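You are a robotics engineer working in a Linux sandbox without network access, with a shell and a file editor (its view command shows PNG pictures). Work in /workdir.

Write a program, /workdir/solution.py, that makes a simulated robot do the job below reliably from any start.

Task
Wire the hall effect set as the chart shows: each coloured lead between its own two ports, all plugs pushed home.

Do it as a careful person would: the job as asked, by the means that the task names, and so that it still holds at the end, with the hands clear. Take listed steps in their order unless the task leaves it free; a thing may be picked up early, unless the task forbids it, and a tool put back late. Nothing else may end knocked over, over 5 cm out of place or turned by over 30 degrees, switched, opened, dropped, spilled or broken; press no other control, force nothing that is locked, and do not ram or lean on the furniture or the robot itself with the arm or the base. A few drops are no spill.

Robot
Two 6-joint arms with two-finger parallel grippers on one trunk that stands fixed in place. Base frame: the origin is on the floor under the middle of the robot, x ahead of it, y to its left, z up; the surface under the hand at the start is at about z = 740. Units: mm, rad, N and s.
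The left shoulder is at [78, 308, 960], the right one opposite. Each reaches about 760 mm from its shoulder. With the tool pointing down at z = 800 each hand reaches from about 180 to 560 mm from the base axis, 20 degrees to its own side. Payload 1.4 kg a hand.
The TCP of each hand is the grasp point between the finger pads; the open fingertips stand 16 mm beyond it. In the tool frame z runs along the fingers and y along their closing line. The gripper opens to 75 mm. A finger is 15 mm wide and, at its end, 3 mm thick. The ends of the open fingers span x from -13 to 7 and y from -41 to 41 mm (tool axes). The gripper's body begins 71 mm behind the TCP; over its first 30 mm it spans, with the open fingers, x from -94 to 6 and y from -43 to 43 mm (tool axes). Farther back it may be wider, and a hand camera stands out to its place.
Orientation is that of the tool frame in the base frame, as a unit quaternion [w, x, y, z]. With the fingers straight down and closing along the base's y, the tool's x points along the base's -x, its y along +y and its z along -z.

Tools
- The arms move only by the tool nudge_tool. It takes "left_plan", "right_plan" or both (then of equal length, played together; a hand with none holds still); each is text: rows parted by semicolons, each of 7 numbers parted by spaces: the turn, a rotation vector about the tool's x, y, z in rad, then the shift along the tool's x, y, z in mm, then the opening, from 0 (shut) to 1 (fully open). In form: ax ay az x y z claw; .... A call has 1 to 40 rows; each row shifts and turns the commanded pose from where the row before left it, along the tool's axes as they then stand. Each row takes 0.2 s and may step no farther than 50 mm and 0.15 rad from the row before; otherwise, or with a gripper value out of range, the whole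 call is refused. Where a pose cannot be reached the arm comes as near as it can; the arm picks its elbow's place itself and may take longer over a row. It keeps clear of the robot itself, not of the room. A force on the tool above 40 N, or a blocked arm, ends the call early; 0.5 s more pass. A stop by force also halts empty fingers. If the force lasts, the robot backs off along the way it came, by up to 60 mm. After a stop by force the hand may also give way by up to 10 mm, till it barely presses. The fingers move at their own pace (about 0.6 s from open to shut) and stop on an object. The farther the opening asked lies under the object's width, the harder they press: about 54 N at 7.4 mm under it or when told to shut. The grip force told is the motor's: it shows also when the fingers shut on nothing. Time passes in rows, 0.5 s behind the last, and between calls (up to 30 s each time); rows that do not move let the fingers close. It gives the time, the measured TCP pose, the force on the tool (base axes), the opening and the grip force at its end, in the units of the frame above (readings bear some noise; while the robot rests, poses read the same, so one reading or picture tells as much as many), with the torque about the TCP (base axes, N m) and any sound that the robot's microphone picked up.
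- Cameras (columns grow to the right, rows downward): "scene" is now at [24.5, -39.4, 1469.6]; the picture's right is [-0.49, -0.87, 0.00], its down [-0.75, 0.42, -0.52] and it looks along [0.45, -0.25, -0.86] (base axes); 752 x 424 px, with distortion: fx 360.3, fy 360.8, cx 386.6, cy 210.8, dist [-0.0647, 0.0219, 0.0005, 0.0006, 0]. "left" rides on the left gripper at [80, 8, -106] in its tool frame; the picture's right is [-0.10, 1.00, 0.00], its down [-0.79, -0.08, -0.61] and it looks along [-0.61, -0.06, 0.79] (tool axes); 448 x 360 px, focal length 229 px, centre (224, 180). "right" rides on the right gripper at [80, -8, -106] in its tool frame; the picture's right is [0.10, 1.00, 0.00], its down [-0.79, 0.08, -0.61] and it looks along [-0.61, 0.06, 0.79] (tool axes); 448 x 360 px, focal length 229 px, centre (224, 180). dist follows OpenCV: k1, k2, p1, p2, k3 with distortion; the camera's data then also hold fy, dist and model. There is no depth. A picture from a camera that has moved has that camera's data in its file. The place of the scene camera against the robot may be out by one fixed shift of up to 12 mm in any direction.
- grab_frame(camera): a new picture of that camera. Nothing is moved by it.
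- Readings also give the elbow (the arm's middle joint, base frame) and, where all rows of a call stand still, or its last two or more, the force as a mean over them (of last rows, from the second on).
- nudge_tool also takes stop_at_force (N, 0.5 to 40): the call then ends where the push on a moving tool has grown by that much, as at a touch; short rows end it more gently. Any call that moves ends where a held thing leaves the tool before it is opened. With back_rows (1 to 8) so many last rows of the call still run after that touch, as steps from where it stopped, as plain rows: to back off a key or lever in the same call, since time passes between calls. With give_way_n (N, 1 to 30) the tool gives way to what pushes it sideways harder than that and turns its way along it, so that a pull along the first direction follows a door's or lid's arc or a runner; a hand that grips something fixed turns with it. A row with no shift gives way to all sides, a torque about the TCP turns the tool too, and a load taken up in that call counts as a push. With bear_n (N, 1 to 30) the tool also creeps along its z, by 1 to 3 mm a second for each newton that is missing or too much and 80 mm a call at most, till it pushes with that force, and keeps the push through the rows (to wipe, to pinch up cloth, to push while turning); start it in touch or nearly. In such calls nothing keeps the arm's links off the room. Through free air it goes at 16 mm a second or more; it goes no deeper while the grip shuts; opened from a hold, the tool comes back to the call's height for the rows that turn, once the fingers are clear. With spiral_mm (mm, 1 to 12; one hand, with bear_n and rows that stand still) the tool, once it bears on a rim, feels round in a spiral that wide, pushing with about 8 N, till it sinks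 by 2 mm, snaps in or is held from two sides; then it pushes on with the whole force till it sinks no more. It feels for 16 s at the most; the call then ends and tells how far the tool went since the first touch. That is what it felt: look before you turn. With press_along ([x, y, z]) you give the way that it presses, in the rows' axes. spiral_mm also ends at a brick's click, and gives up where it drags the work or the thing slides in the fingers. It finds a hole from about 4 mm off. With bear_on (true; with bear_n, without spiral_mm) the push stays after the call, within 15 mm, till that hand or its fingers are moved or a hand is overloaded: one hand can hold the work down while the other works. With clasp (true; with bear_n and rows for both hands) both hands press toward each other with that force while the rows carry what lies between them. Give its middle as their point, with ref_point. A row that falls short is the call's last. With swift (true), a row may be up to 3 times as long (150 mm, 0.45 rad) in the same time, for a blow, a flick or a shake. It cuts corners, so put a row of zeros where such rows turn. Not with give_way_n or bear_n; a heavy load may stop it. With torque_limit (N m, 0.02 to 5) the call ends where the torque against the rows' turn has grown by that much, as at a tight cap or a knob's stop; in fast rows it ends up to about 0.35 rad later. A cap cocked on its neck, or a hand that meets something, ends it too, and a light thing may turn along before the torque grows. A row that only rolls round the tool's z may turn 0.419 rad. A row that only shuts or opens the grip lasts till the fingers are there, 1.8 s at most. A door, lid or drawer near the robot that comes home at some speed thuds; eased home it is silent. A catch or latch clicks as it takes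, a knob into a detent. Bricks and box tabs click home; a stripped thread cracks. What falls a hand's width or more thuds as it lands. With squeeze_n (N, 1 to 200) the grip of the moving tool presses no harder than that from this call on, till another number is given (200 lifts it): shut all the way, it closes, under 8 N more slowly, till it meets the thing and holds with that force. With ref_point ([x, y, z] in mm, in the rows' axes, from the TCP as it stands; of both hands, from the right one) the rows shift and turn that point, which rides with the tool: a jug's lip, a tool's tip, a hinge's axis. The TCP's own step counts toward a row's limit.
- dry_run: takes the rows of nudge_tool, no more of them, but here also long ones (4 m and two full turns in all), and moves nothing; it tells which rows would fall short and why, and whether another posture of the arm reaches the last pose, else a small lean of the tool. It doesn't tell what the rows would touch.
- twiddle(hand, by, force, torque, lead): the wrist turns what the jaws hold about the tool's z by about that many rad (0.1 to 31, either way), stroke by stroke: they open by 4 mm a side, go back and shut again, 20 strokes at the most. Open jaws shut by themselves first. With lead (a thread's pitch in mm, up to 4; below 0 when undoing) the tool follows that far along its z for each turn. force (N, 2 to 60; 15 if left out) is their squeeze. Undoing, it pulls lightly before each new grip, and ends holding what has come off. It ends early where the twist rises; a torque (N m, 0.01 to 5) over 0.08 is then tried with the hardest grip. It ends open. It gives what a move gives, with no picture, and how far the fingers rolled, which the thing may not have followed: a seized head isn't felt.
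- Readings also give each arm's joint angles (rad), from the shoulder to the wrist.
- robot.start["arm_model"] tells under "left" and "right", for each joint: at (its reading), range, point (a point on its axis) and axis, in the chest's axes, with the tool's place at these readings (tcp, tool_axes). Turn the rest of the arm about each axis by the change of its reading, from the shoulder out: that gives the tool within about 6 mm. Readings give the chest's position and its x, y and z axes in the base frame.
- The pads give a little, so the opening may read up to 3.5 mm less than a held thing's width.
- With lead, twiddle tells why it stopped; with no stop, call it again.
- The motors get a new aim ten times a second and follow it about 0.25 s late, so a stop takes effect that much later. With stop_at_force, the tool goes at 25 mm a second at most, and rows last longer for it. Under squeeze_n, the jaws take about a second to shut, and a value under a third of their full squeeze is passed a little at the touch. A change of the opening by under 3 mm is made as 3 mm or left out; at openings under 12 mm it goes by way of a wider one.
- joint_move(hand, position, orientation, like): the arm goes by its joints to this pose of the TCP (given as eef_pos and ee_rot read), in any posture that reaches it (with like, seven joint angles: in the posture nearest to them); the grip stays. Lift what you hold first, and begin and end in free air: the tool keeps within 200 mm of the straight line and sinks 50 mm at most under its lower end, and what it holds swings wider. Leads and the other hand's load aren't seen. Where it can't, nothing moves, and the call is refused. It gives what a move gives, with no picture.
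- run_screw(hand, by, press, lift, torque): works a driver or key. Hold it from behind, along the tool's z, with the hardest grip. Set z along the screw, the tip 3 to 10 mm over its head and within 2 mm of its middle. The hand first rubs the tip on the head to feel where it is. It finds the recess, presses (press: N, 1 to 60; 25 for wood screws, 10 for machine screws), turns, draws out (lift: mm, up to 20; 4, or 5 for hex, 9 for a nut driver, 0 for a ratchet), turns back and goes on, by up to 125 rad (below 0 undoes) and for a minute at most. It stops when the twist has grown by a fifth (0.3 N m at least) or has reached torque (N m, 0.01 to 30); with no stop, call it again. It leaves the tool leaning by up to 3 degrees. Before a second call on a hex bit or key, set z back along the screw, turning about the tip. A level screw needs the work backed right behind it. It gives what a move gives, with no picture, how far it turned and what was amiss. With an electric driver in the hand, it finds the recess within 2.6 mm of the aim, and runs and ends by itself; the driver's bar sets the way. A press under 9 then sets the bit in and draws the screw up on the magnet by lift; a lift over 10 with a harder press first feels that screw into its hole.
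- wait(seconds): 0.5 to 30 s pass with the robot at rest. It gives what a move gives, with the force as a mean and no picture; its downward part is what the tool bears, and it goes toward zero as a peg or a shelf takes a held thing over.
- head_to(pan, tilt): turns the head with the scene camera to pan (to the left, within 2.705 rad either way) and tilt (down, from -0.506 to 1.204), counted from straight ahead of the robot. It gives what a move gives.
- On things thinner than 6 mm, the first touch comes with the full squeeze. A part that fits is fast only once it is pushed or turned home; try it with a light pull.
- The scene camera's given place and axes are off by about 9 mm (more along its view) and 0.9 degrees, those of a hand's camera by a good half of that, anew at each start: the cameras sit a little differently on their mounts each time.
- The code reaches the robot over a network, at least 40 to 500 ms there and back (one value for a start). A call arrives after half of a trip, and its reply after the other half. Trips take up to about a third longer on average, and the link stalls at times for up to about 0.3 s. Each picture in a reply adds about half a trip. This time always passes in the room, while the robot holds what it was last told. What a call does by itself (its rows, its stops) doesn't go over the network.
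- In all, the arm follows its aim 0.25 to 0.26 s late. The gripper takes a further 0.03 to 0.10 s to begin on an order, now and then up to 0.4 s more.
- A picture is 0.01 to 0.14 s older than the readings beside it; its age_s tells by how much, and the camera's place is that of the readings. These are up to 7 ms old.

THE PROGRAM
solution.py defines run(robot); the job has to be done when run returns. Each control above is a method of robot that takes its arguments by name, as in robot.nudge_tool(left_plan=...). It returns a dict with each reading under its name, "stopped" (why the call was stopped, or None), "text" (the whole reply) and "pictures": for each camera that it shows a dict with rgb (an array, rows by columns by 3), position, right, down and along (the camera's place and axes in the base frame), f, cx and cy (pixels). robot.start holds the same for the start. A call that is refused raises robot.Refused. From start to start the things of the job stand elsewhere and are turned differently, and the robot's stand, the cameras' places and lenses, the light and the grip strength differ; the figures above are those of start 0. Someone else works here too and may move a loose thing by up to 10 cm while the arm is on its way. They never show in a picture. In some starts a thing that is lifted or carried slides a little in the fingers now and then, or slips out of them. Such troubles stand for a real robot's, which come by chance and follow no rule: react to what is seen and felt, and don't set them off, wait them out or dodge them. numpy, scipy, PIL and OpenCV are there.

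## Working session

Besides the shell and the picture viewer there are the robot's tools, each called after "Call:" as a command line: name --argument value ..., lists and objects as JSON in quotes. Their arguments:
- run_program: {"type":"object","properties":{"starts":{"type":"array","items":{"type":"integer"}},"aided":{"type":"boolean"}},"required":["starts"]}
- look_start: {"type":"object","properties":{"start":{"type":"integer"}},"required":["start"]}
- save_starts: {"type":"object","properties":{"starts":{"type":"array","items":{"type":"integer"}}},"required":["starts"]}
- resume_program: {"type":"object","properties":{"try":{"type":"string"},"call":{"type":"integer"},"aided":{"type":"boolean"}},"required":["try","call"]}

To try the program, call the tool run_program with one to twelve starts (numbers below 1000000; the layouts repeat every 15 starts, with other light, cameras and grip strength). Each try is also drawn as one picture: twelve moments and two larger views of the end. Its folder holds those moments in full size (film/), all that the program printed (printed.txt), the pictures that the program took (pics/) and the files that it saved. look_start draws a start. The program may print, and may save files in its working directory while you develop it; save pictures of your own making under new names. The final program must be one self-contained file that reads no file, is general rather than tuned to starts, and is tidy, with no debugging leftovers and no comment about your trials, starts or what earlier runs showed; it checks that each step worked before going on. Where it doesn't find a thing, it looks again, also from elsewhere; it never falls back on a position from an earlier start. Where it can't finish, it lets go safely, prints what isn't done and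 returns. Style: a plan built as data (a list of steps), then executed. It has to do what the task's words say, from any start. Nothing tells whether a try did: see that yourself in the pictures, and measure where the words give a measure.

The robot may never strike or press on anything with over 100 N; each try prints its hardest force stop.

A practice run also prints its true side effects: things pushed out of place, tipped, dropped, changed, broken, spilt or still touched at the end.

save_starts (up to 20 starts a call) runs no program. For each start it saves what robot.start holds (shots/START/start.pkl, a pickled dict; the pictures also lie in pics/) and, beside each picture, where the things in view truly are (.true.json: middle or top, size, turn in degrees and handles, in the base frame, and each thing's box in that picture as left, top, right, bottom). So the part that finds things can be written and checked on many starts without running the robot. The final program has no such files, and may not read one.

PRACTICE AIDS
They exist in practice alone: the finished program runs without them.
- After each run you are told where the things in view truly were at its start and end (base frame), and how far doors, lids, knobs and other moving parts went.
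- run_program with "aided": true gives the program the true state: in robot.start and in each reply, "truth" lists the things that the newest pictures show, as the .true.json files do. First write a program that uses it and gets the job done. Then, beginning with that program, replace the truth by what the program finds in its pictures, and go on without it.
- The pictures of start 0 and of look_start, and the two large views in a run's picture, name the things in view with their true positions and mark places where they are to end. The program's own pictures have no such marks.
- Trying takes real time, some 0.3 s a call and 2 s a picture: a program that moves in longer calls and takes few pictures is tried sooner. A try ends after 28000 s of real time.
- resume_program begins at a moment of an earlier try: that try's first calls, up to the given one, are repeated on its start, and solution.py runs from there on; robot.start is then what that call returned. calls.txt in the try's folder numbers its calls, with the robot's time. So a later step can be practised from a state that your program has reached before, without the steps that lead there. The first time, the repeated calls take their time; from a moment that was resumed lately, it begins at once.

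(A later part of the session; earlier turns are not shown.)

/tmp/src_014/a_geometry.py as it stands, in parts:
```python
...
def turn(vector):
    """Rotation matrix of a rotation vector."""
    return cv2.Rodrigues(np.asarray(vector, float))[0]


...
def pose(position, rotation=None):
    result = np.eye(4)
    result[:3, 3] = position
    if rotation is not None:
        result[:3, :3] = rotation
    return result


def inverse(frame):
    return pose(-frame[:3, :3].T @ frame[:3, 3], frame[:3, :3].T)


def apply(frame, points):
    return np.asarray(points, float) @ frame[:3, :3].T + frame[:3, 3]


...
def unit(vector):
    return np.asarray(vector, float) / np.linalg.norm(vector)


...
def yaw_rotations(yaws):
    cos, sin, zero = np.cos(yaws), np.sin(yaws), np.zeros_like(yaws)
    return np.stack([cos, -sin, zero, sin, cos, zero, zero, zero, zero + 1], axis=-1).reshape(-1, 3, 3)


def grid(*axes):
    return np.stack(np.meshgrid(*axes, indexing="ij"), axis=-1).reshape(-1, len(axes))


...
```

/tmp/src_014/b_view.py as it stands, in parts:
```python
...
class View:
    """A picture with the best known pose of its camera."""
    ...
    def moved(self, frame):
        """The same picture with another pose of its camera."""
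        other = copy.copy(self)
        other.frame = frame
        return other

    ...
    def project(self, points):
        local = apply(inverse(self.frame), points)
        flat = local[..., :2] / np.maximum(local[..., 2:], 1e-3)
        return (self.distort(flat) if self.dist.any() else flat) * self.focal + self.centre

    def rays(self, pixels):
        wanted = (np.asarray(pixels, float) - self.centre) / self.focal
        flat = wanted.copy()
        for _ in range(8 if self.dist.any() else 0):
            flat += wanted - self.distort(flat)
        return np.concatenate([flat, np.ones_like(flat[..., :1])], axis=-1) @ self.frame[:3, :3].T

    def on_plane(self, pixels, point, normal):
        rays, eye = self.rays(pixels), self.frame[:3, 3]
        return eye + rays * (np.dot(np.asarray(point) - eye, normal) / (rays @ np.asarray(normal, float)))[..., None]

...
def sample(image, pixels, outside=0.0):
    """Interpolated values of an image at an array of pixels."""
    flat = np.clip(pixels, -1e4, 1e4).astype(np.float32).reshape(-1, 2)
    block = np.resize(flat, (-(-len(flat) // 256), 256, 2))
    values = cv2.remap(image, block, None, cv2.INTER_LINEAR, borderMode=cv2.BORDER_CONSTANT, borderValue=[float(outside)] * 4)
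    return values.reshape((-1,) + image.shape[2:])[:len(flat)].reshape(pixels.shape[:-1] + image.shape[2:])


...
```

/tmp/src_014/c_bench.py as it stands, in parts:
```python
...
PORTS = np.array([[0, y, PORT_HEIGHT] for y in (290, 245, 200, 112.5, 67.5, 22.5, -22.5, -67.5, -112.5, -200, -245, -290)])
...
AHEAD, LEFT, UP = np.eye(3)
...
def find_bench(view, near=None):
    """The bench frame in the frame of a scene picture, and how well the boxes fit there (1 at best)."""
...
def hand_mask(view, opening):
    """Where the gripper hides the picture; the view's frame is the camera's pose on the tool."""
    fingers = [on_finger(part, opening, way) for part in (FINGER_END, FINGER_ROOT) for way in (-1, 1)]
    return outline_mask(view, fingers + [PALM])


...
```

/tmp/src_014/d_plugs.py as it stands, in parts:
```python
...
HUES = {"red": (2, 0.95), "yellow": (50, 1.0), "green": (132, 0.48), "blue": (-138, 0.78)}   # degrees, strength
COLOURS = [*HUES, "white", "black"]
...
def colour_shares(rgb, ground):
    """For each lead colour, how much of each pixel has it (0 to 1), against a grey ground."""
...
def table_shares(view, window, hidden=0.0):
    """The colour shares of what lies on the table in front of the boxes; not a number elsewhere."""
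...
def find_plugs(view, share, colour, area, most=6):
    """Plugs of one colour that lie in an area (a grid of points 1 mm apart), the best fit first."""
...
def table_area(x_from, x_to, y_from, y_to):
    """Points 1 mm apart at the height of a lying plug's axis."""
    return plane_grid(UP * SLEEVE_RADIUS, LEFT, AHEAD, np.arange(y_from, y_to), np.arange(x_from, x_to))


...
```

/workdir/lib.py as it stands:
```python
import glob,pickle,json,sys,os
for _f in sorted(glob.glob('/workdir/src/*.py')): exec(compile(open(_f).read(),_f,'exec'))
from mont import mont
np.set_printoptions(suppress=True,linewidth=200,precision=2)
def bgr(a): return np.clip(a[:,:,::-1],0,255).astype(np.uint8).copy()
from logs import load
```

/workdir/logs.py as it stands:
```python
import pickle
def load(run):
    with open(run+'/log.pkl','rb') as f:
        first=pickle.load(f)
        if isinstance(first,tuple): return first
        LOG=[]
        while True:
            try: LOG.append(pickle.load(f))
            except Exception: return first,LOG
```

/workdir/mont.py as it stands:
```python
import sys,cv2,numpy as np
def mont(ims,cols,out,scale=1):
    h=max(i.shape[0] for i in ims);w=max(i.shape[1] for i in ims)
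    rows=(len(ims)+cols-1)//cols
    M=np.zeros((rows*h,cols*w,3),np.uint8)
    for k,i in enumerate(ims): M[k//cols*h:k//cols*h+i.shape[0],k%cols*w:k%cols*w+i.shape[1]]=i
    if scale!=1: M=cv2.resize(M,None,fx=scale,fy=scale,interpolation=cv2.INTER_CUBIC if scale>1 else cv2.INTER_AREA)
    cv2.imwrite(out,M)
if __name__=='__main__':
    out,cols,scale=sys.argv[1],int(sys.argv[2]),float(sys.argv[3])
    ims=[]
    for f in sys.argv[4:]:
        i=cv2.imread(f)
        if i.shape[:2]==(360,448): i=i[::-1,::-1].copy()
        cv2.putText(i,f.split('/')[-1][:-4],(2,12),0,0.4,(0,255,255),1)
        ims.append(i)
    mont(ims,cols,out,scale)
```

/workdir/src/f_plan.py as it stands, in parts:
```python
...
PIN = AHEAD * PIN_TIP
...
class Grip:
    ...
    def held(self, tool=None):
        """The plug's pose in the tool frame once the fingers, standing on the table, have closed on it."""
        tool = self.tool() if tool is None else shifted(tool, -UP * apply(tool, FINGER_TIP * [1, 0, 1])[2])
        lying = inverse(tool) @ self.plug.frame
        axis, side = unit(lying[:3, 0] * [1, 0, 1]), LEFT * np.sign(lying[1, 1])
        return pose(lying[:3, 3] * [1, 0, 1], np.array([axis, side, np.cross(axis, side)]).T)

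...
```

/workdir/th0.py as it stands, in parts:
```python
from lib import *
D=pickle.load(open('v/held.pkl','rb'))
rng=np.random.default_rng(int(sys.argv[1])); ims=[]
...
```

View /workdir/v/a.png

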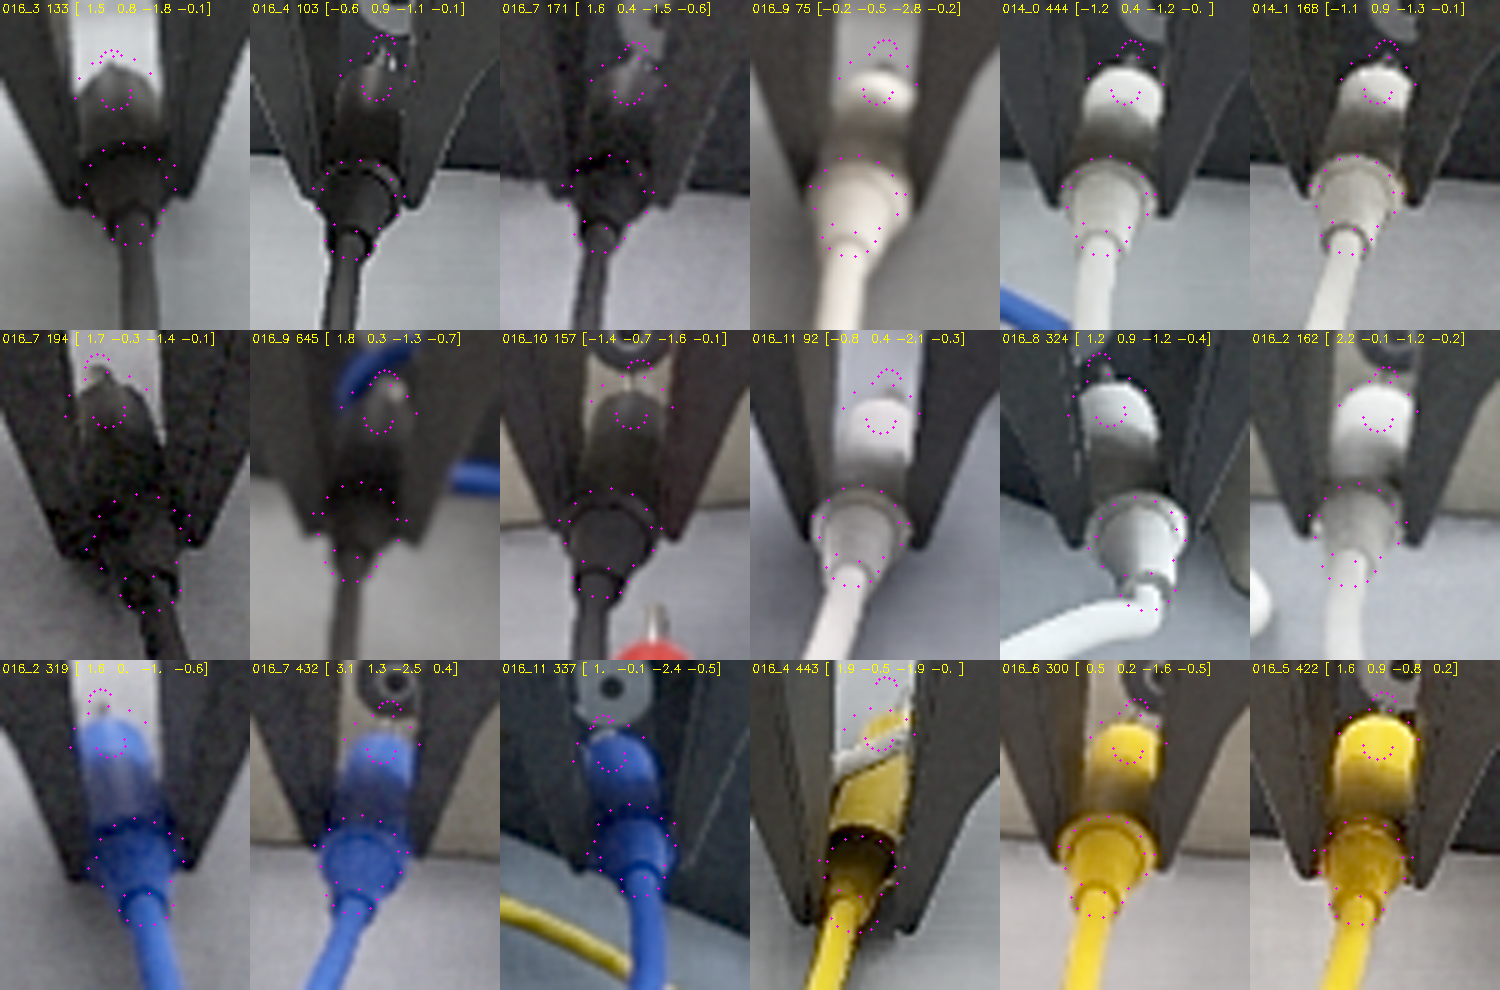

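```bash
cd /workdir && cat > th1.py <<'EOF'
from lib import *
import time
D=pickle.load(open('v/held.pkl','rb'))
PAR=dict(delta=0.75,tau=0.25,wf=1.0,wr=0.5,ws=0.5,wb=0.6,we=0.3,wc=0.3,wl=1.0,prior=0.04,rb0=4.2,rb1=2.8,rs=5.4,xf=14.5,wo=0.3)
for a in sys.argv[1:]:
    if '=' in a: k,v=a.split('='); PAR[k]=float(v)
def probes(P):
    R=[]
    def ring(x,r,angs,w,sil):
        for a in angs: R.append((x,r,math.radians(a),w/len(angs),sil))
    ring(P['xf'],P['rs'],(-60,-40,-20,0,20,40,60),P['wf'],1)
    ring(-15,P['rs'],(-60,-30,0,30,60),P['wr'],0)
    ring(-15,P['rs'],(-130,-110,-90,90,110,130),P['ws'],1)
    for x in (-20,-23,-25): ring(x,P['rb0']+(P['rb1']-P['rb0'])*(-15-x)/10,(-100,100),P['wb']/3,1)
    ring(-25,P['rb1'],(-40,0,40),P['we'],0)
    ring(-25,P['rb1'],(-130,130),P['we'],1)
    ring(-30,1.9,(-90,90),P['wc'],1)
    x,r,a,w,s=np.array(R).T
    return [np.c_[x,(r+d)*np.sin(a),(r+d)*np.cos(a)] for d in (-P['delta'],P['delta'])],w/w.sum(),s
def likeness(rgb,colour,ground):
    ratio=rgb/ground; light=ratio.mean(-1)
    if colour in HUES:
        n=ratio/(light[...,None]+0.15)
        a,b=n[...,0]-(n[...,1]+n[...,2])/2,(n[...,1]-n[...,2])*.866
        hue,s=HUES[colour]; c,sn=math.cos(math.radians(hue)),math.sin(math.radians(hue))
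        return np.clip((a*c+b*sn-np.abs(b*c-a*sn))/s,0,1.5).astype(np.float32)
    return (np.log(ratio.min(-1)+.1) if colour=='white' else -np.log(ratio.max(-1)+.1)).astype(np.float32)
def fit(d,P):
    v=View(d['pic'],d['mount']); H=d['held']@pose([0,0,-1.0]); back=H[0,0]>0
    ground=np.median(v.rgb[20:150].reshape(-1,3),axis=0); 
    L=likeness(v.rgb,d['colour'],ground); G=np.log(v.grey+15)
    (pi,po),w,sil=probes(P)
    sight=unit(H[:3,:3].T@(H[:3,3]-d['mount'][:3,3])*[1,0,1]); perp=np.cross(sight,LEFT)
    def scores(T):
        R=np.array([turn([0,-p,y]) for p,y in T[:,3:]]) if len(T)<50 else rots(T[:,3],T[:,4])
        o=T[:,:1]*perp+T[:,1:2]*sight+T[:,2:3]*LEFT
        a,b=[v.project(apply(H,o[:,None]+p@R.transpose(0,2,1))) for p in (pi,po)]
        dl=sample(L,a)-sample(L,b); dg=np.abs(sample(G,a)-sample(G,b))
        e=np.where(sil>0,P['wl']*dl/(np.abs(dl)+P['tau']),0)+np.where(sil>0,P['wo'],1)*dg/(dg+P['tau'])
        if d['colour'] not in HUES: e[:,:7]=(P['wl']+P['wo'])*dg[:,:7]/(dg[:,:7]+P['tau'])
        s=e@w
        return s, s-P['prior']*np.log1p((T/[1.5,3,.8,.04,.04])**2).sum(1)/2
    T=grid(np.arange(-9,9.1,.75),[0],[-1,0,1],np.arange(-.42,.36,.03),[-.12,0,.12]); s,t=scores(T); best=T[t.argmax()]
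    for k in (1,.5,.25):
        st=np.array([-1,0,1.])*k
        T=best+grid(st*.6,st*3,st*.6,st*.03,st*.06); s,t=scores(T); best=T[t.argmax()]
    o=best[0]*perp+best[1]*sight+best[2]*LEFT
    return best,s[t.argmax()],H@pose(o,turn([0,-best[3],best[4]]))
def rots(p,y):
    c,s,z=np.cos(p),np.sin(p),np.zeros_like(p)
    return yaw_rotations(y)@np.stack([c,z,-s,z,z+1,z,s,z,c],-1).reshape(-1,3,3)
E=[];bad=[]
t0=time.time()
for d in D:
    if d['held'][0,0]>0: continue
    b,s,H=fit(d,PAR); d['fit']=(b,s,H)
    if d['true'] is not None:
        tp=math.radians(d['true'][3]); tt=d['true'][:3]+[3,0,0]+28*np.array([math.cos(tp),0,math.sin(tp)]); et=apply(inverse(d['held'])@H,PIN)
        E.append((np.degrees(b[3])-d['true'][3],d['true'][3],s,COLOURS.index(d['colour']),*(et-tt),*(PIN-tt),d['step']=='insert'))
        if abs(E[-1][0])>3 or abs(E[-1][1])>4: bad.append((d['run'],d['call'],d['colour'],d['step'],d['true'].round(1),(b*[1,1,1,57,57]).round(1),round(s,2)))
E=np.array(E); print('time',(time.time()-t0)/len(D))
for k,c in enumerate(COLOURS):
    e=E[E[:,3]==k]
    if len(e): print(c,len(e),'pitch err',np.percentile(e[:,0],[5,50,95]),'score',np.percentile(e[:,2],[5,50]),'tip z',np.percentile(e[:,6],[5,50,95]))
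print('mean abs',np.abs(E[:,0]).mean(),'n>3',(np.abs(E[:,0])>3).sum(),'tip sd',E[:,4:7].std(0),'prior',E[:,7:10].std(0),'mad',np.median(np.abs(E[:,4:10]-np.median(E[:,4:10],0)),0))
if 'v' in sys.argv:
    for b in bad: print(*b)
pickle.dump(D,open('v/held2.pkl','wb'))
EOF
python3 th1.py v
```

```text
time 0.046324529955464024
red 52 pitch err [-0.9   0.07  2.31] score [0.74 0.84] tip z [-1.21 -0.06  1.32]
yellow 52 pitch err [-0.97  0.38  2.4 ] score [0.73 0.79] tip z [-1.32  0.43  1.93]
blue 56 pitch err [-4.75 -0.16  1.8 ] score [0.71 0.81] tip z [-3.96 -0.31  1.93]
white 50 pitch err [-21.99  -0.46   0.83] score [0.64 0.81] tip z [-7.68 -0.62  1.22]
black 48 pitch err [-1.13 -0.22  6.13] score [0.72 0.82] tip z [-0.95  0.02  5.76]
mean abs 2.019761662049385 n>3 31 tip sd [2.36 1.04 2.61] prior [2.44 0.82 2.31] mad [0.98 0.48 0.73 1.09 0.44 0.6 ]
014_0 365 white pick [-3.   0.6  0.2  6.1] [-0.4 -2.2  0.3  5.6  0. ] 0.8
014_0 370 white insert [-3.4 -0.3  0.5  6.2] [ 0.4 -2.2 -0.2  1.7  0.9] 0.69
014_1 199 white insert [-0.3  0.3 -1.3 -0.2] [  4.    0.8  -0.3 -18.    0. ] 0.78
016_10 405 yellow pick [-3.9 -0.3  0.3  6. ] [-0.2 -0.8 -0.2  6.  -0.9] 0.81
016_10 408 yellow insert [-4.3  0.3  0.6  6.3] [ 0.3 -0.8  0.2  9.   0. ] 0.81
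016_11 95 white insert [-0.7 -0.  -1.4 -0. ] [  4.    0.8  -0.4 -20.1   0.9] 0.76
016_11 225 black insert [  1.6   0.1  -5.1 -11.9] [ 0.2  0.  -0.3 -3.   0. ] 0.7
016_11 282 black pick [ 1.1  0.5 -1.9 -0. ] [ 1.5 -3.   0.7  8.1  0. ] 0.76
016_11 285 black insert [ 0.9  0.  -1.4 -0.4] [ 1.6 -0.8  0.6  9.   0. ] 0.76
016_2 140 white insert [-0.1  0.2 -1.4 -0.3] [ 1.   0.  -0.2 -4.7  0.9] 0.79
016_2 162 white insert [ 2.2 -0.1 -1.2 -0.2] [  4.8  -0.8   0.2 -18.    0. ] 0.78
016_2 184 red pick [ 0.6  0.4 -0.4 -0. ] [ 1.6 -0.8 -0.2 -6.4 -0.9] 0.73
016_2 267 yellow insert [ 1.1 -0.4 -1.8 -1.8] [-1.  -2.2 -0.3  1.3  0. ] 0.84
016_3 320 white insert [ 0.5  0.6 -0.6  0.1] [  5.7  -0.8   0.4 -21.4  -0.9] 0.79
016_4 156 red insert [ -2.3   0.2  -6.2 -20.8] [ -4.4   0.8  -0.2 -21.4   1.7] 0.74
016_4 213 red pick [ -0.9   0.7   2.  -10.6] [ 1.5  2.2 -0.8 -7.7  0.9] 0.82
016_4 216 red insert [-0.3 -0.1  1.1 -9.8] [ 1.8  0.8 -0.1 -7.3  0.9] 0.86
016_4 443 yellow pick [ 1.9 -0.5 -1.9 -0. ] [ -3.4  -0.8   0.3 -15.8  -0.9] 0.72
016_4 448 yellow insert [ 2.3 -0.2 -2.7 -9.2] [ 0.2  1.5 -0.2 -8.1 -0.9] 0.73
016_5 155 white insert [  0.    0.7  -6.8 -24.7] [ -1.5   0.   -0.2 -17.1   0. ] 0.77
016_5 212 white pick [ 0.7  0.1  0.6 -6.1] [ 1.3  0.   0.2 -6.4  0.9] 0.91
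016_5 215 white insert [ 0.2  0.4  0.5 -6. ] [ 0.9  0.   0.2 -1.3  0. ] 0.64
016_5 251 white insert [ 1.6  0.7 -1.9 -0. ] [  5.2   0.   -0.4 -20.5   0. ] 0.74
016_6 144 white insert [-0.9 -0.4 -1.  -0.9] [  3.4  -0.8  -0.3 -18.4   0. ] 0.73
016_7 224 white insert [ 0.8  0.9 -0.3 -1.3] [  4.5   0.8  -0.2 -15.8   0. ] 0.81
016_7 252 white insert [-0.2  0.4 -1.5  0.1] [  6.    0.   -0.3 -26.9   3.4] 0.77
016_7 298 red pick [-8.4  1.1  2.6  5.9] [-0.6 -1.5  0.1  9.8 -1.7] 0.78
016_7 301 red insert [-7.9  0.9  3.4  5.8] [ 0.9 -5.2  0.2  7.3  0. ] 0.86
016_8 300 white pick [4.2 0.1 0.4 5.9] [0.3 0.8 0.2 4.7 0. ] 0.86
016_8 319 white pick [-0.5 -0.1 -1.6 -0.2] [ 0.4  0.8  0.  -3.8  0. ] 0.83
016_8 324 white insert [ 1.2  0.9 -1.2 -0.4] [  2.2  -2.2   0.  -10.3   1.7] 0.83
016_8 359 white pick [-14.6   0.3   3.   10.5] [ 0.4 -0.8  0.  -6.8  6. ] 0.64
016_8 362 white insert [-15.8   0.6   2.7  11. ] [  1.4   0.8  -0.4 -12.4   6.8] 0.66
016_9 56 white insert [-1.   0.  -3.2 -0.2] [  4.5   0.   -0.6 -22.2   0. ] 0.81
016_9 78 white insert [-1.2  0.  -2.  -0.1] [  3.9   0.   -0.2 -21.8   0. ] 0.72
016_9 243 blue pick [-5.  -0.5  0.9  8. ] [-0.2 -1.5  0.   3.   0. ] 0.69
016_9 246 blue insert [-5.3 -0.3  0.   8.3] [-0.3 -2.2 -0.2  3.   0. ] 0.77
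016_9 320 blue pick [-4.1 -0.2 -0.   7.8] [-0.8 -0.8 -0.3  3.4  0. ] 0.73
016_9 323 blue insert [-6.1  0.2  1.2  7.3] [-1.   0.  -0.2  7.7 -0.9] 0.75
016_9 380 blue pick [  4.8  -5.    4.6 -14.8] [  1.5   0.   -0.5 -18.    8.5] 0.6
016_9 383 blue insert [  5.4  -4.6   5.4 -12.8] [ -8.8   0.    0.2 -23.1  -0.9] 0.59
016_9 449 blue insert [ 3.3 -0.8 -1.4 -2.6] [ 1.6  0.8 -0.6 -7.3  0. ] 0.72
```

```bash
cd /workdir && cat > th2.py <<'EOF'
from lib import *
import time
D=[d for d in pickle.load(open('v/held.pkl','rb')) if d['held'][0,0]<0]
PAR=dict(delta=0.75,tau=0.25,wf=1.0,wr=0.5,ws=0.5,wb=0.6,we=0.3,wc=0.3,wl=1.0,prior=0.04,rb0=4.2,rb1=2.8,rs=5.4,xf=14.5,wo=0.3,wa=0.3,wside=0.3,ah=2.5,wn=0.2)
def probes(P):
    R=[]
    def ring(x,r,angs,w,sil):
        for a in angs: R.append((x,r,math.radians(a),w/len(angs),sil))
    ring(P['xf'],P['rs'],(-60,-40,-20,0,20,40,60),P['wf'],1)
    ring(-15,P['rs'],(-60,-30,0,30,60),P['wr'],0)
    ring(-15,P['rs'],(-130,-110,-90,90,110,130),P['ws'],1)
    for x in (-20,-23,-25): ring(x,P['rb0']+(P['rb1']-P['rb0'])*(-15-x)/10,(-100,100),P['wb']/3,1)
    ring(-25,P['rb1'],(-40,0,40),P['we'],0)
    ring(-25,P['rb1'],(-130,130),P['we'],1)
    ring(-30,1.9,(-90,90),P['wc'],1)
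    ring(11,P['rs'],(-90,90),P['wside'],1)
    x,r,a,w,s=np.array(R).T
    ahead=np.array([[15,y,5.5+P['ah']*k] for y in (-3,0,3) for k in (1,2)])
    neck=np.array([[x,y,0] for x in (-28,-32) for y in (-4,4)])
    return [np.c_[x,(r+d)*np.sin(a),(r+d)*np.cos(a)] for d in (-P['delta'],P['delta'])]+[ahead,neck],w/w.sum(),s
def likeness(rgb,colour,ground):
    ratio=rgb/ground; light=ratio.mean(-1)
    if colour in HUES:
        n=ratio/(light[...,None]+0.15)
        a,b=n[...,0]-(n[...,1]+n[...,2])/2,(n[...,1]-n[...,2])*.866
        hue,s=HUES[colour]; c,sn=math.cos(math.radians(hue)),math.sin(math.radians(hue))
        return np.clip((a*c+b*sn-np.abs(b*c-a*sn))/s,0,1.5).astype(np.float32)
    return (np.log(ratio.min(-1)+.1) if colour=='white' else -np.log(ratio.max(-1)+.1)).astype(np.float32)
def rots(p,y):
    c,s,z=np.cos(p),np.sin(p),np.zeros_like(p)
    return yaw_rotations(y)@np.stack([c,z,-s,z,z+1,z,s,z,c],-1).reshape(-1,3,3)
def prep(d):
    v=View(d['pic'],d['mount']); vb=v.moved(d['tool']@d['mount'])
    rows,cols=np.indices(v.grey.shape)[:,::4,::4]; p=vb.on_plane(np.stack([cols,rows],-1),np.zeros(3),UP); r=vb.rays(np.stack([cols,rows],-1))
    m=(r[...,2]<-.1)&(p[...,0]<-10)&(p[...,0]>-330)&(hand_mask(v,10)[::4,::4]==0)
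    ground=np.median(v.rgb[::4,::4][m],axis=0)
    d['pre']=(v,likeness(v.rgb,d['colour'],ground),np.log(v.grey+15),colour_shares(v.rgb,np.broadcast_to(ground,v.rgb.shape))[d['colour']])
for d in D: prep(d)
def fit(d,P):
    v,L,G,S=d['pre']; H=d['held']@pose([0,0,-1.0])
    (pi,po,pa,pn),w,sil=probes(P)
    sight=unit(H[:3,:3].T@(H[:3,3]-d['mount'][:3,3])*[1,0,1]); perp=np.cross(sight,LEFT)
    def scores(T):
        R=rots(T[:,3],T[:,4])
        o=T[:,:1]*perp+T[:,1:2]*sight+T[:,2:3]*LEFT
        a,b,c,n=[v.project(apply(H,o[:,None]+p@R.transpose(0,2,1))) for p in (pi,po,pa,pn)]
        dl=sample(L,a)-sample(L,b); dg=np.abs(sample(G,a)-sample(G,b))
        e=np.where(sil>0,P['wl']*dl/(np.abs(dl)+P['tau']),0)+np.where(sil>0,P['wo'],1)*dg/(dg+P['tau'])
        if d['colour'] not in HUES: e[:,:7]=(P['wl']+P['wo'])*dg[:,:7]/(dg[:,:7]+P['tau'])
        s=e@w/(P['wl']+P['wo'])-P['wa']*sample(S,c).mean(1)*(d['colour']!='black')-P['wn']*sample(S,n).mean(1)
        return s, s-P['prior']*np.log1p((T/[1.5,3,.8,.04,.04])**2).sum(1)/2
    T=grid(np.arange(-9,9.1,.75),[0],[-.5,.5],np.arange(-.42,.36,.03),[0]); s,t=scores(T); best=T[t.argmax()]
    for k in (1,1,.5,.25):
        st=np.array([-1,0,1.])*k
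        T=best+grid(st*.6,st*3,st*.6,st*.03,st*.06); s,t=scores(T); best=T[t.argmax()]
    o=best[0]*perp+best[1]*sight+best[2]*LEFT
    return best,s[t.argmax()],H@pose(o,turn([0,-best[3],best[4]]))
def ev(PAR,show=False):
    E=[];bad=[]
    for d in D:
        if d['true'] is None and not show: continue
        b,s,H=fit(d,PAR); d['fit']=(b,s,H)
        if d['true'] is not None:
            tp=math.radians(d['true'][3]); tt=d['true'][:3]+[3,0,0]+28*np.array([math.cos(tp),0,math.sin(tp)]); et=apply(inverse(d['held'])@H,PIN)
            sight=unit(apply(inverse(d['held']),d['mount'][:3,3])-PIN); e=et-tt; e=e-sight*e[0]/sight[0]
            p=PIN-tt; p=p-sight*p[0]/sight[0]
            E.append((np.degrees(b[3])-d['true'][3],d['true'][3],s,COLOURS.index(d['colour']),e[1],e[2],p[1],p[2],d['step']=='insert'))
            if abs(E[-1][0])>3 or abs(E[-1][1])>4: bad.append((d['run'],d['call'],d['colour'],d['step'],d['true'].round(1),(b*[1,1,1,57,57]).round(1),round(s,2),e.round(1)))
        elif abs(b[3])>.06: bad.append((d['run'],d['call'],d['colour'],d['step'],None,(b*[1,1,1,57,57]).round(1),round(s,2)))
    E=np.array(E)
    if show:
        for k,c in enumerate(COLOURS):
            e=E[E[:,3]==k]
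            if len(e): print(c,len(e),'pitch err',np.percentile(e[:,0],[5,50,95]),'score',np.percentile(e[:,2],[5,50]),'tip z',np.percentile(e[:,5],[5,50,95]))
        print('mean abs',np.abs(E[:,0]).mean(),'n>3',(np.abs(E[:,0])>3).sum(),'tip sd',E[:,4:8].std(0),'med',np.median(E[:,4:8],0),'mad',np.median(np.abs(E[:,4:8]-np.median(E[:,4:8],0)),0))
        for b in bad: print(*b)
    return np.minimum(np.abs(E[:,0]),12).mean()+np.minimum(np.abs(E[:,5]-np.median(E[:,5])),6).mean()
if __name__=='__main__':
    for a in sys.argv[1:]:
        if '=' in a: k,v=a.split('='); PAR[k]=float(v)
    if 'opt' in sys.argv:
        best=ev(PAR); print(best); t0=time.time()
        for rep in range(2):
          for k in PAR:
            for f in ((0.97,1.03) if k in('rb0','rb1','rs','xf') else (0.6,1.6)):
                if time.time()-t0>520: break
                Q=dict(PAR); Q[k]*=f; s=ev(Q)
                if s<best-0.01: best,PAR=s,Q; print(k,round(Q[k],3),round(s,3),flush=True); break
        print(' '.join(f'{k}={v:.3f}' for k,v in PAR.items()))
    ev(PAR,True)
EOF
python3 th2.py opt
```

```text
2.5775023629502787
delta 0.45 2.21
tau 0.4 2.138
wf 1.6 2.113
wr 0.3 2.078
ws 0.3 2.04
wb 0.36 2.016
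we 0.18 1.989
wc 0.48 1.978
wl 0.6 1.911
rb0 4.074 1.9
wo 0.48 1.867
wn 0.12 1.842
delta 0.72 1.822
rb1 2.884 1.81
wside 0.18 1.797
delta=0.720 tau=0.400 wf=1.600 wr=0.300 ws=0.300 wb=0.360 we=0.180 wc=0.480 wl=0.600 prior=0.040 rb0=4.074 rb1=2.884 rs=5.400 xf=14.500 wo=0.480 wa=0.300 wside=0.180 ah=2.500 wn=0.120
red 52 pitch err [-0.96  0.04  1.51] score [0.46 0.53] tip z [-1.5  -0.21  1.13]
yellow 52 pitch err [-0.74  0.09  1.6 ] score [0.45 0.5 ] tip z [-1.58  0.19  1.22]
blue 56 pitch err [-4.96 -0.16  2.14] score [0.42 0.52] tip z [-2.26 -0.28  1.13]
white 50 pitch err [-4.25 -0.23  1.85] score [0.44 0.56] tip z [-1.66  0.13  1.37]
black 48 pitch err [-1.14 -0.28  2.08] score [0.37 0.48] tip z [-1.21 -0.32  2.22]
mean abs 1.0041108916772419 n>3 16 tip sd [0.9  1.13 0.83 2.17] med [-0.28 -0.06 -0.21  1.15] mad [0.46 0.63 0.41 0.81]
014_0 365 white pick [-3.   0.6  0.2  6.1] [ 0.  -1.5 -0.1  3.8  0. ] 0.51 [ 0.  -0.7 -0.7]
014_0 370 white insert [-3.4 -0.3  0.5  6.2] [ 0.6 -1.5 -0.1  2.1  0.9] 0.56 [ 0.   0.6 -1.2]
016_10 252 green pick None [ 1.5  0.  -0.2 -7.3 -0.9] 0.52
016_10 255 green insert None [ 2.  -0.8 -0.1 -7.7 -0.9] 0.52
016_10 312 green pick None [10.  -0.8  0.4 19.2 -0.9] 0.45
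016_10 315 green insert None [10.6  0.8  0.2 19.7  0. ] 0.46
016_10 405 yellow pick [-3.9 -0.3  0.3  6. ] [-0.2 -0.8 -0.1  5.6  0. ] 0.53 [0.  0.1 0.1]
016_10 408 yellow insert [-4.3  0.3  0.6  6.3] [ 0.2 -0.8  0.2  8.1  0. ] 0.54 [ 0.  -0.3  1.5]
016_11 225 black insert [  1.6   0.1  -5.1 -11.9] [ -3.    0.   -0.1 -12.4   0.9] 0.48 [ 0.   0.5 -0.7]
016_11 282 black pick [ 1.1  0.5 -1.9 -0. ] [ 1.5 -4.5  0.5  7.7  0. ] 0.45 [0.  0.2 6.5]
016_11 285 black insert [ 0.9  0.  -1.4 -0.4] [ 2.  -3.8  0.4  6.   0. ] 0.48 [0.  0.5 5.8]
016_2 140 white insert [-0.1  0.2 -1.4 -0.3] [ 1.   0.  -0.5 -4.7  0. ] 0.6 [ 0.  -0.7 -0.9]
016_4 156 red insert [ -2.3   0.2  -6.2 -20.8] [ -4.4  -1.5  -0.2 -21.8   0. ] 0.43 [ 0.  -0.5 -0.2]
016_4 213 red pick [ -0.9   0.7   2.  -10.6] [ 2.2 -0.8 -0.4 -9.8  0.9] 0.54 [ 0.  -0.5 -0.3]
016_4 216 red insert [-0.3 -0.1  1.1 -9.8] [ 1.8  2.2 -0.4 -6.8  0.9] 0.55 [0.  0.5 0.9]
016_4 448 yellow insert [ 2.3 -0.2 -2.7 -9.2] [ -0.4   1.5  -0.2 -10.3  -1.7] 0.51 [ 0.  -0.8 -1.5]
016_5 155 white insert [  0.    0.7  -6.8 -24.7] [ -4.5   0.8  -0.2 -23.9   0. ] 0.6 [ 0.  -0.9 -0.1]
016_5 212 white pick [ 0.7  0.1  0.6 -6.1] [ 0.9  0.   0.2 -4.3  0.9] 0.6 [ 0.   0.6 -0.2]
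016_5 215 white insert [ 0.2  0.4  0.5 -6. ] [ 0.8  0.8  0.2 -1.3  0. ] 0.57 [ 0.  -0.3  1.4]
016_7 129 green pick None [ 1.2  0.8 -0.2 -4.7  0. ] 0.55
016_7 132 green insert None [ 1.4 -0.8 -0.1 -6.4  0. ] 0.55
016_7 224 white insert [ 0.8  0.9 -0.3 -1.3] [-0.2  0.   0.1  3.4  0. ] 0.55 [ 0.  -0.9  1.3]
016_7 298 red pick [-8.4  1.1  2.6  5.9] [ 0.2 -5.2  0.2  4.3  0. ] 0.48 [ 0.  -1.1 -0.5]
016_7 301 red insert [-7.9  0.9  3.4  5.8] [ 0.9 -1.5  0.5  8.1  0. ] 0.56 [ 0.  -0.8  1.1]
016_8 300 white pick [4.2 0.1 0.4 5.9] [0.6 0.  0.2 3.4 0. ] 0.61 [ 0.  -0.2 -3.5]
016_8 319 white pick [-0.5 -0.1 -1.6 -0.2] [ 0.4  0.8 -0.1 -3.8  0. ] 0.57 [ 0.   0.1 -0.9]
016_8 324 white insert [ 1.2  0.9 -1.2 -0.4] [ 1.3  0.  -0.5 -5.6  0. ] 0.59 [ 0.  -1.4 -1.8]
016_8 359 white pick [-14.6   0.3   3.   10.5] [-1.  -0.8 -0.1 -0.   6. ] 0.39 [ 0.   2.2 -4.5]
016_8 362 white insert [-15.8   0.6   2.7  11. ] [-3.2 -2.2  0.6  8.5  0.9] 0.42 [ 0.  -0.1 -1.5]
016_9 243 blue pick [-5.  -0.5  0.9  8. ] [-0.2 -1.5 -0.1  2.1  0. ] 0.41 [ 0.   0.2 -2.7]
016_9 246 blue insert [-5.3 -0.3  0.   8.3] [ 0.2 -1.5 -0.2  1.3  0. ] 0.45 [ 0.  -0.1 -1.9]
016_9 320 blue pick [-4.1 -0.2 -0.   7.8] [-0.4 -1.5 -0.4  2.1  0. ] 0.46 [ 0.  -0.3 -2.5]
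016_9 323 blue insert [-6.1  0.2  1.2  7.3] [-0.4 -1.5 -0.1  2.6  0. ] 0.43 [ 0.  -0.4 -2.5]
016_9 380 blue pick [  4.8  -5.    4.6 -14.8] [-0.2 -0.8 -0.1 -0.   0. ] 0.2 [ 0.   5.2 -0.6]
016_9 383 blue insert [  5.4  -4.6   5.4 -12.8] [ 0.2 -2.2  0.4  0.9  0. ] 0.18 [ 0.   5.2 -1.9]
016_9 449 blue insert [ 3.3 -0.8 -1.4 -2.6] [ 1.8  0.8 -0.6 -6.8 -0.9] 0.46 [ 0.  -0.2 -1.9]
```

```bash
cd /workdir && cat > t2.py <<'EOF'
from lib import *
st,LOG=load('runs/016_start2')
l=[l for l in LOG if l['kind']=='pic' and l['cam']=='left' and l['call']>74][0]
v=View(l['pic'],l['frame']); hid=hand_mask(View(l['pic'],l['mount']),l['width']); sh=table_shares(v,61,hid)
print(l['call'],find_plugs(v,sh['black'],'black',table_area(-105,-15,-133,-43),4),[p.score for p in find_plugs(v,sh['black'],'black',table_area(-105,-15,-133,-43),4)], l['sockets'])
a=bgr(v.rgb)[::-1,::-1]; b=cv2.cvtColor((np.nan_to_num(sh['black'],nan=.3)*255).astype(np.uint8),cv2.COLOR_GRAY2BGR)[::-1,::-1]
st,LOG=load('runs/016_start3')
l=[l for l in LOG if l['kind']=='pic' and l['cam']=='scene'][-1]
v=View(l['pic']); B,f=find_bench(v); v=v.moved(inverse(B)@v.frame); print(f)
p=v.project(grid([-250,30],[-350,350],[0,60])); x0,y0=p.min(0).astype(int); x1,y1=p.max(0).astype(int)
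c=cv2.resize(bgr(v.rgb[y0:y1,x0:x1]),None,fx=3,fy=3,interpolation=cv2.INTER_CUBIC)
for P in PORTS:
    for x in (-36,-48):
        q=(v.project(P+[x,0,-1])-[x0,y0]+.5)*3-.5; cv2.circle(c,tuple(np.round(q).astype(int)),1,(255,0,255),-1)
mont([np.hstack([a,b]),c],1,'v/a.png')
EOF
python3 t2.py
```

```text
76 [black plug at -59, -90, turned -174] [0.8200592926129079] {4: array([391.44, 152.15]), 5: array([342.89, 154.68]), 9: array([ 91.1 , 167.07]), 10: array([ 37.79, 169.76])}
0.7724071366530071
```

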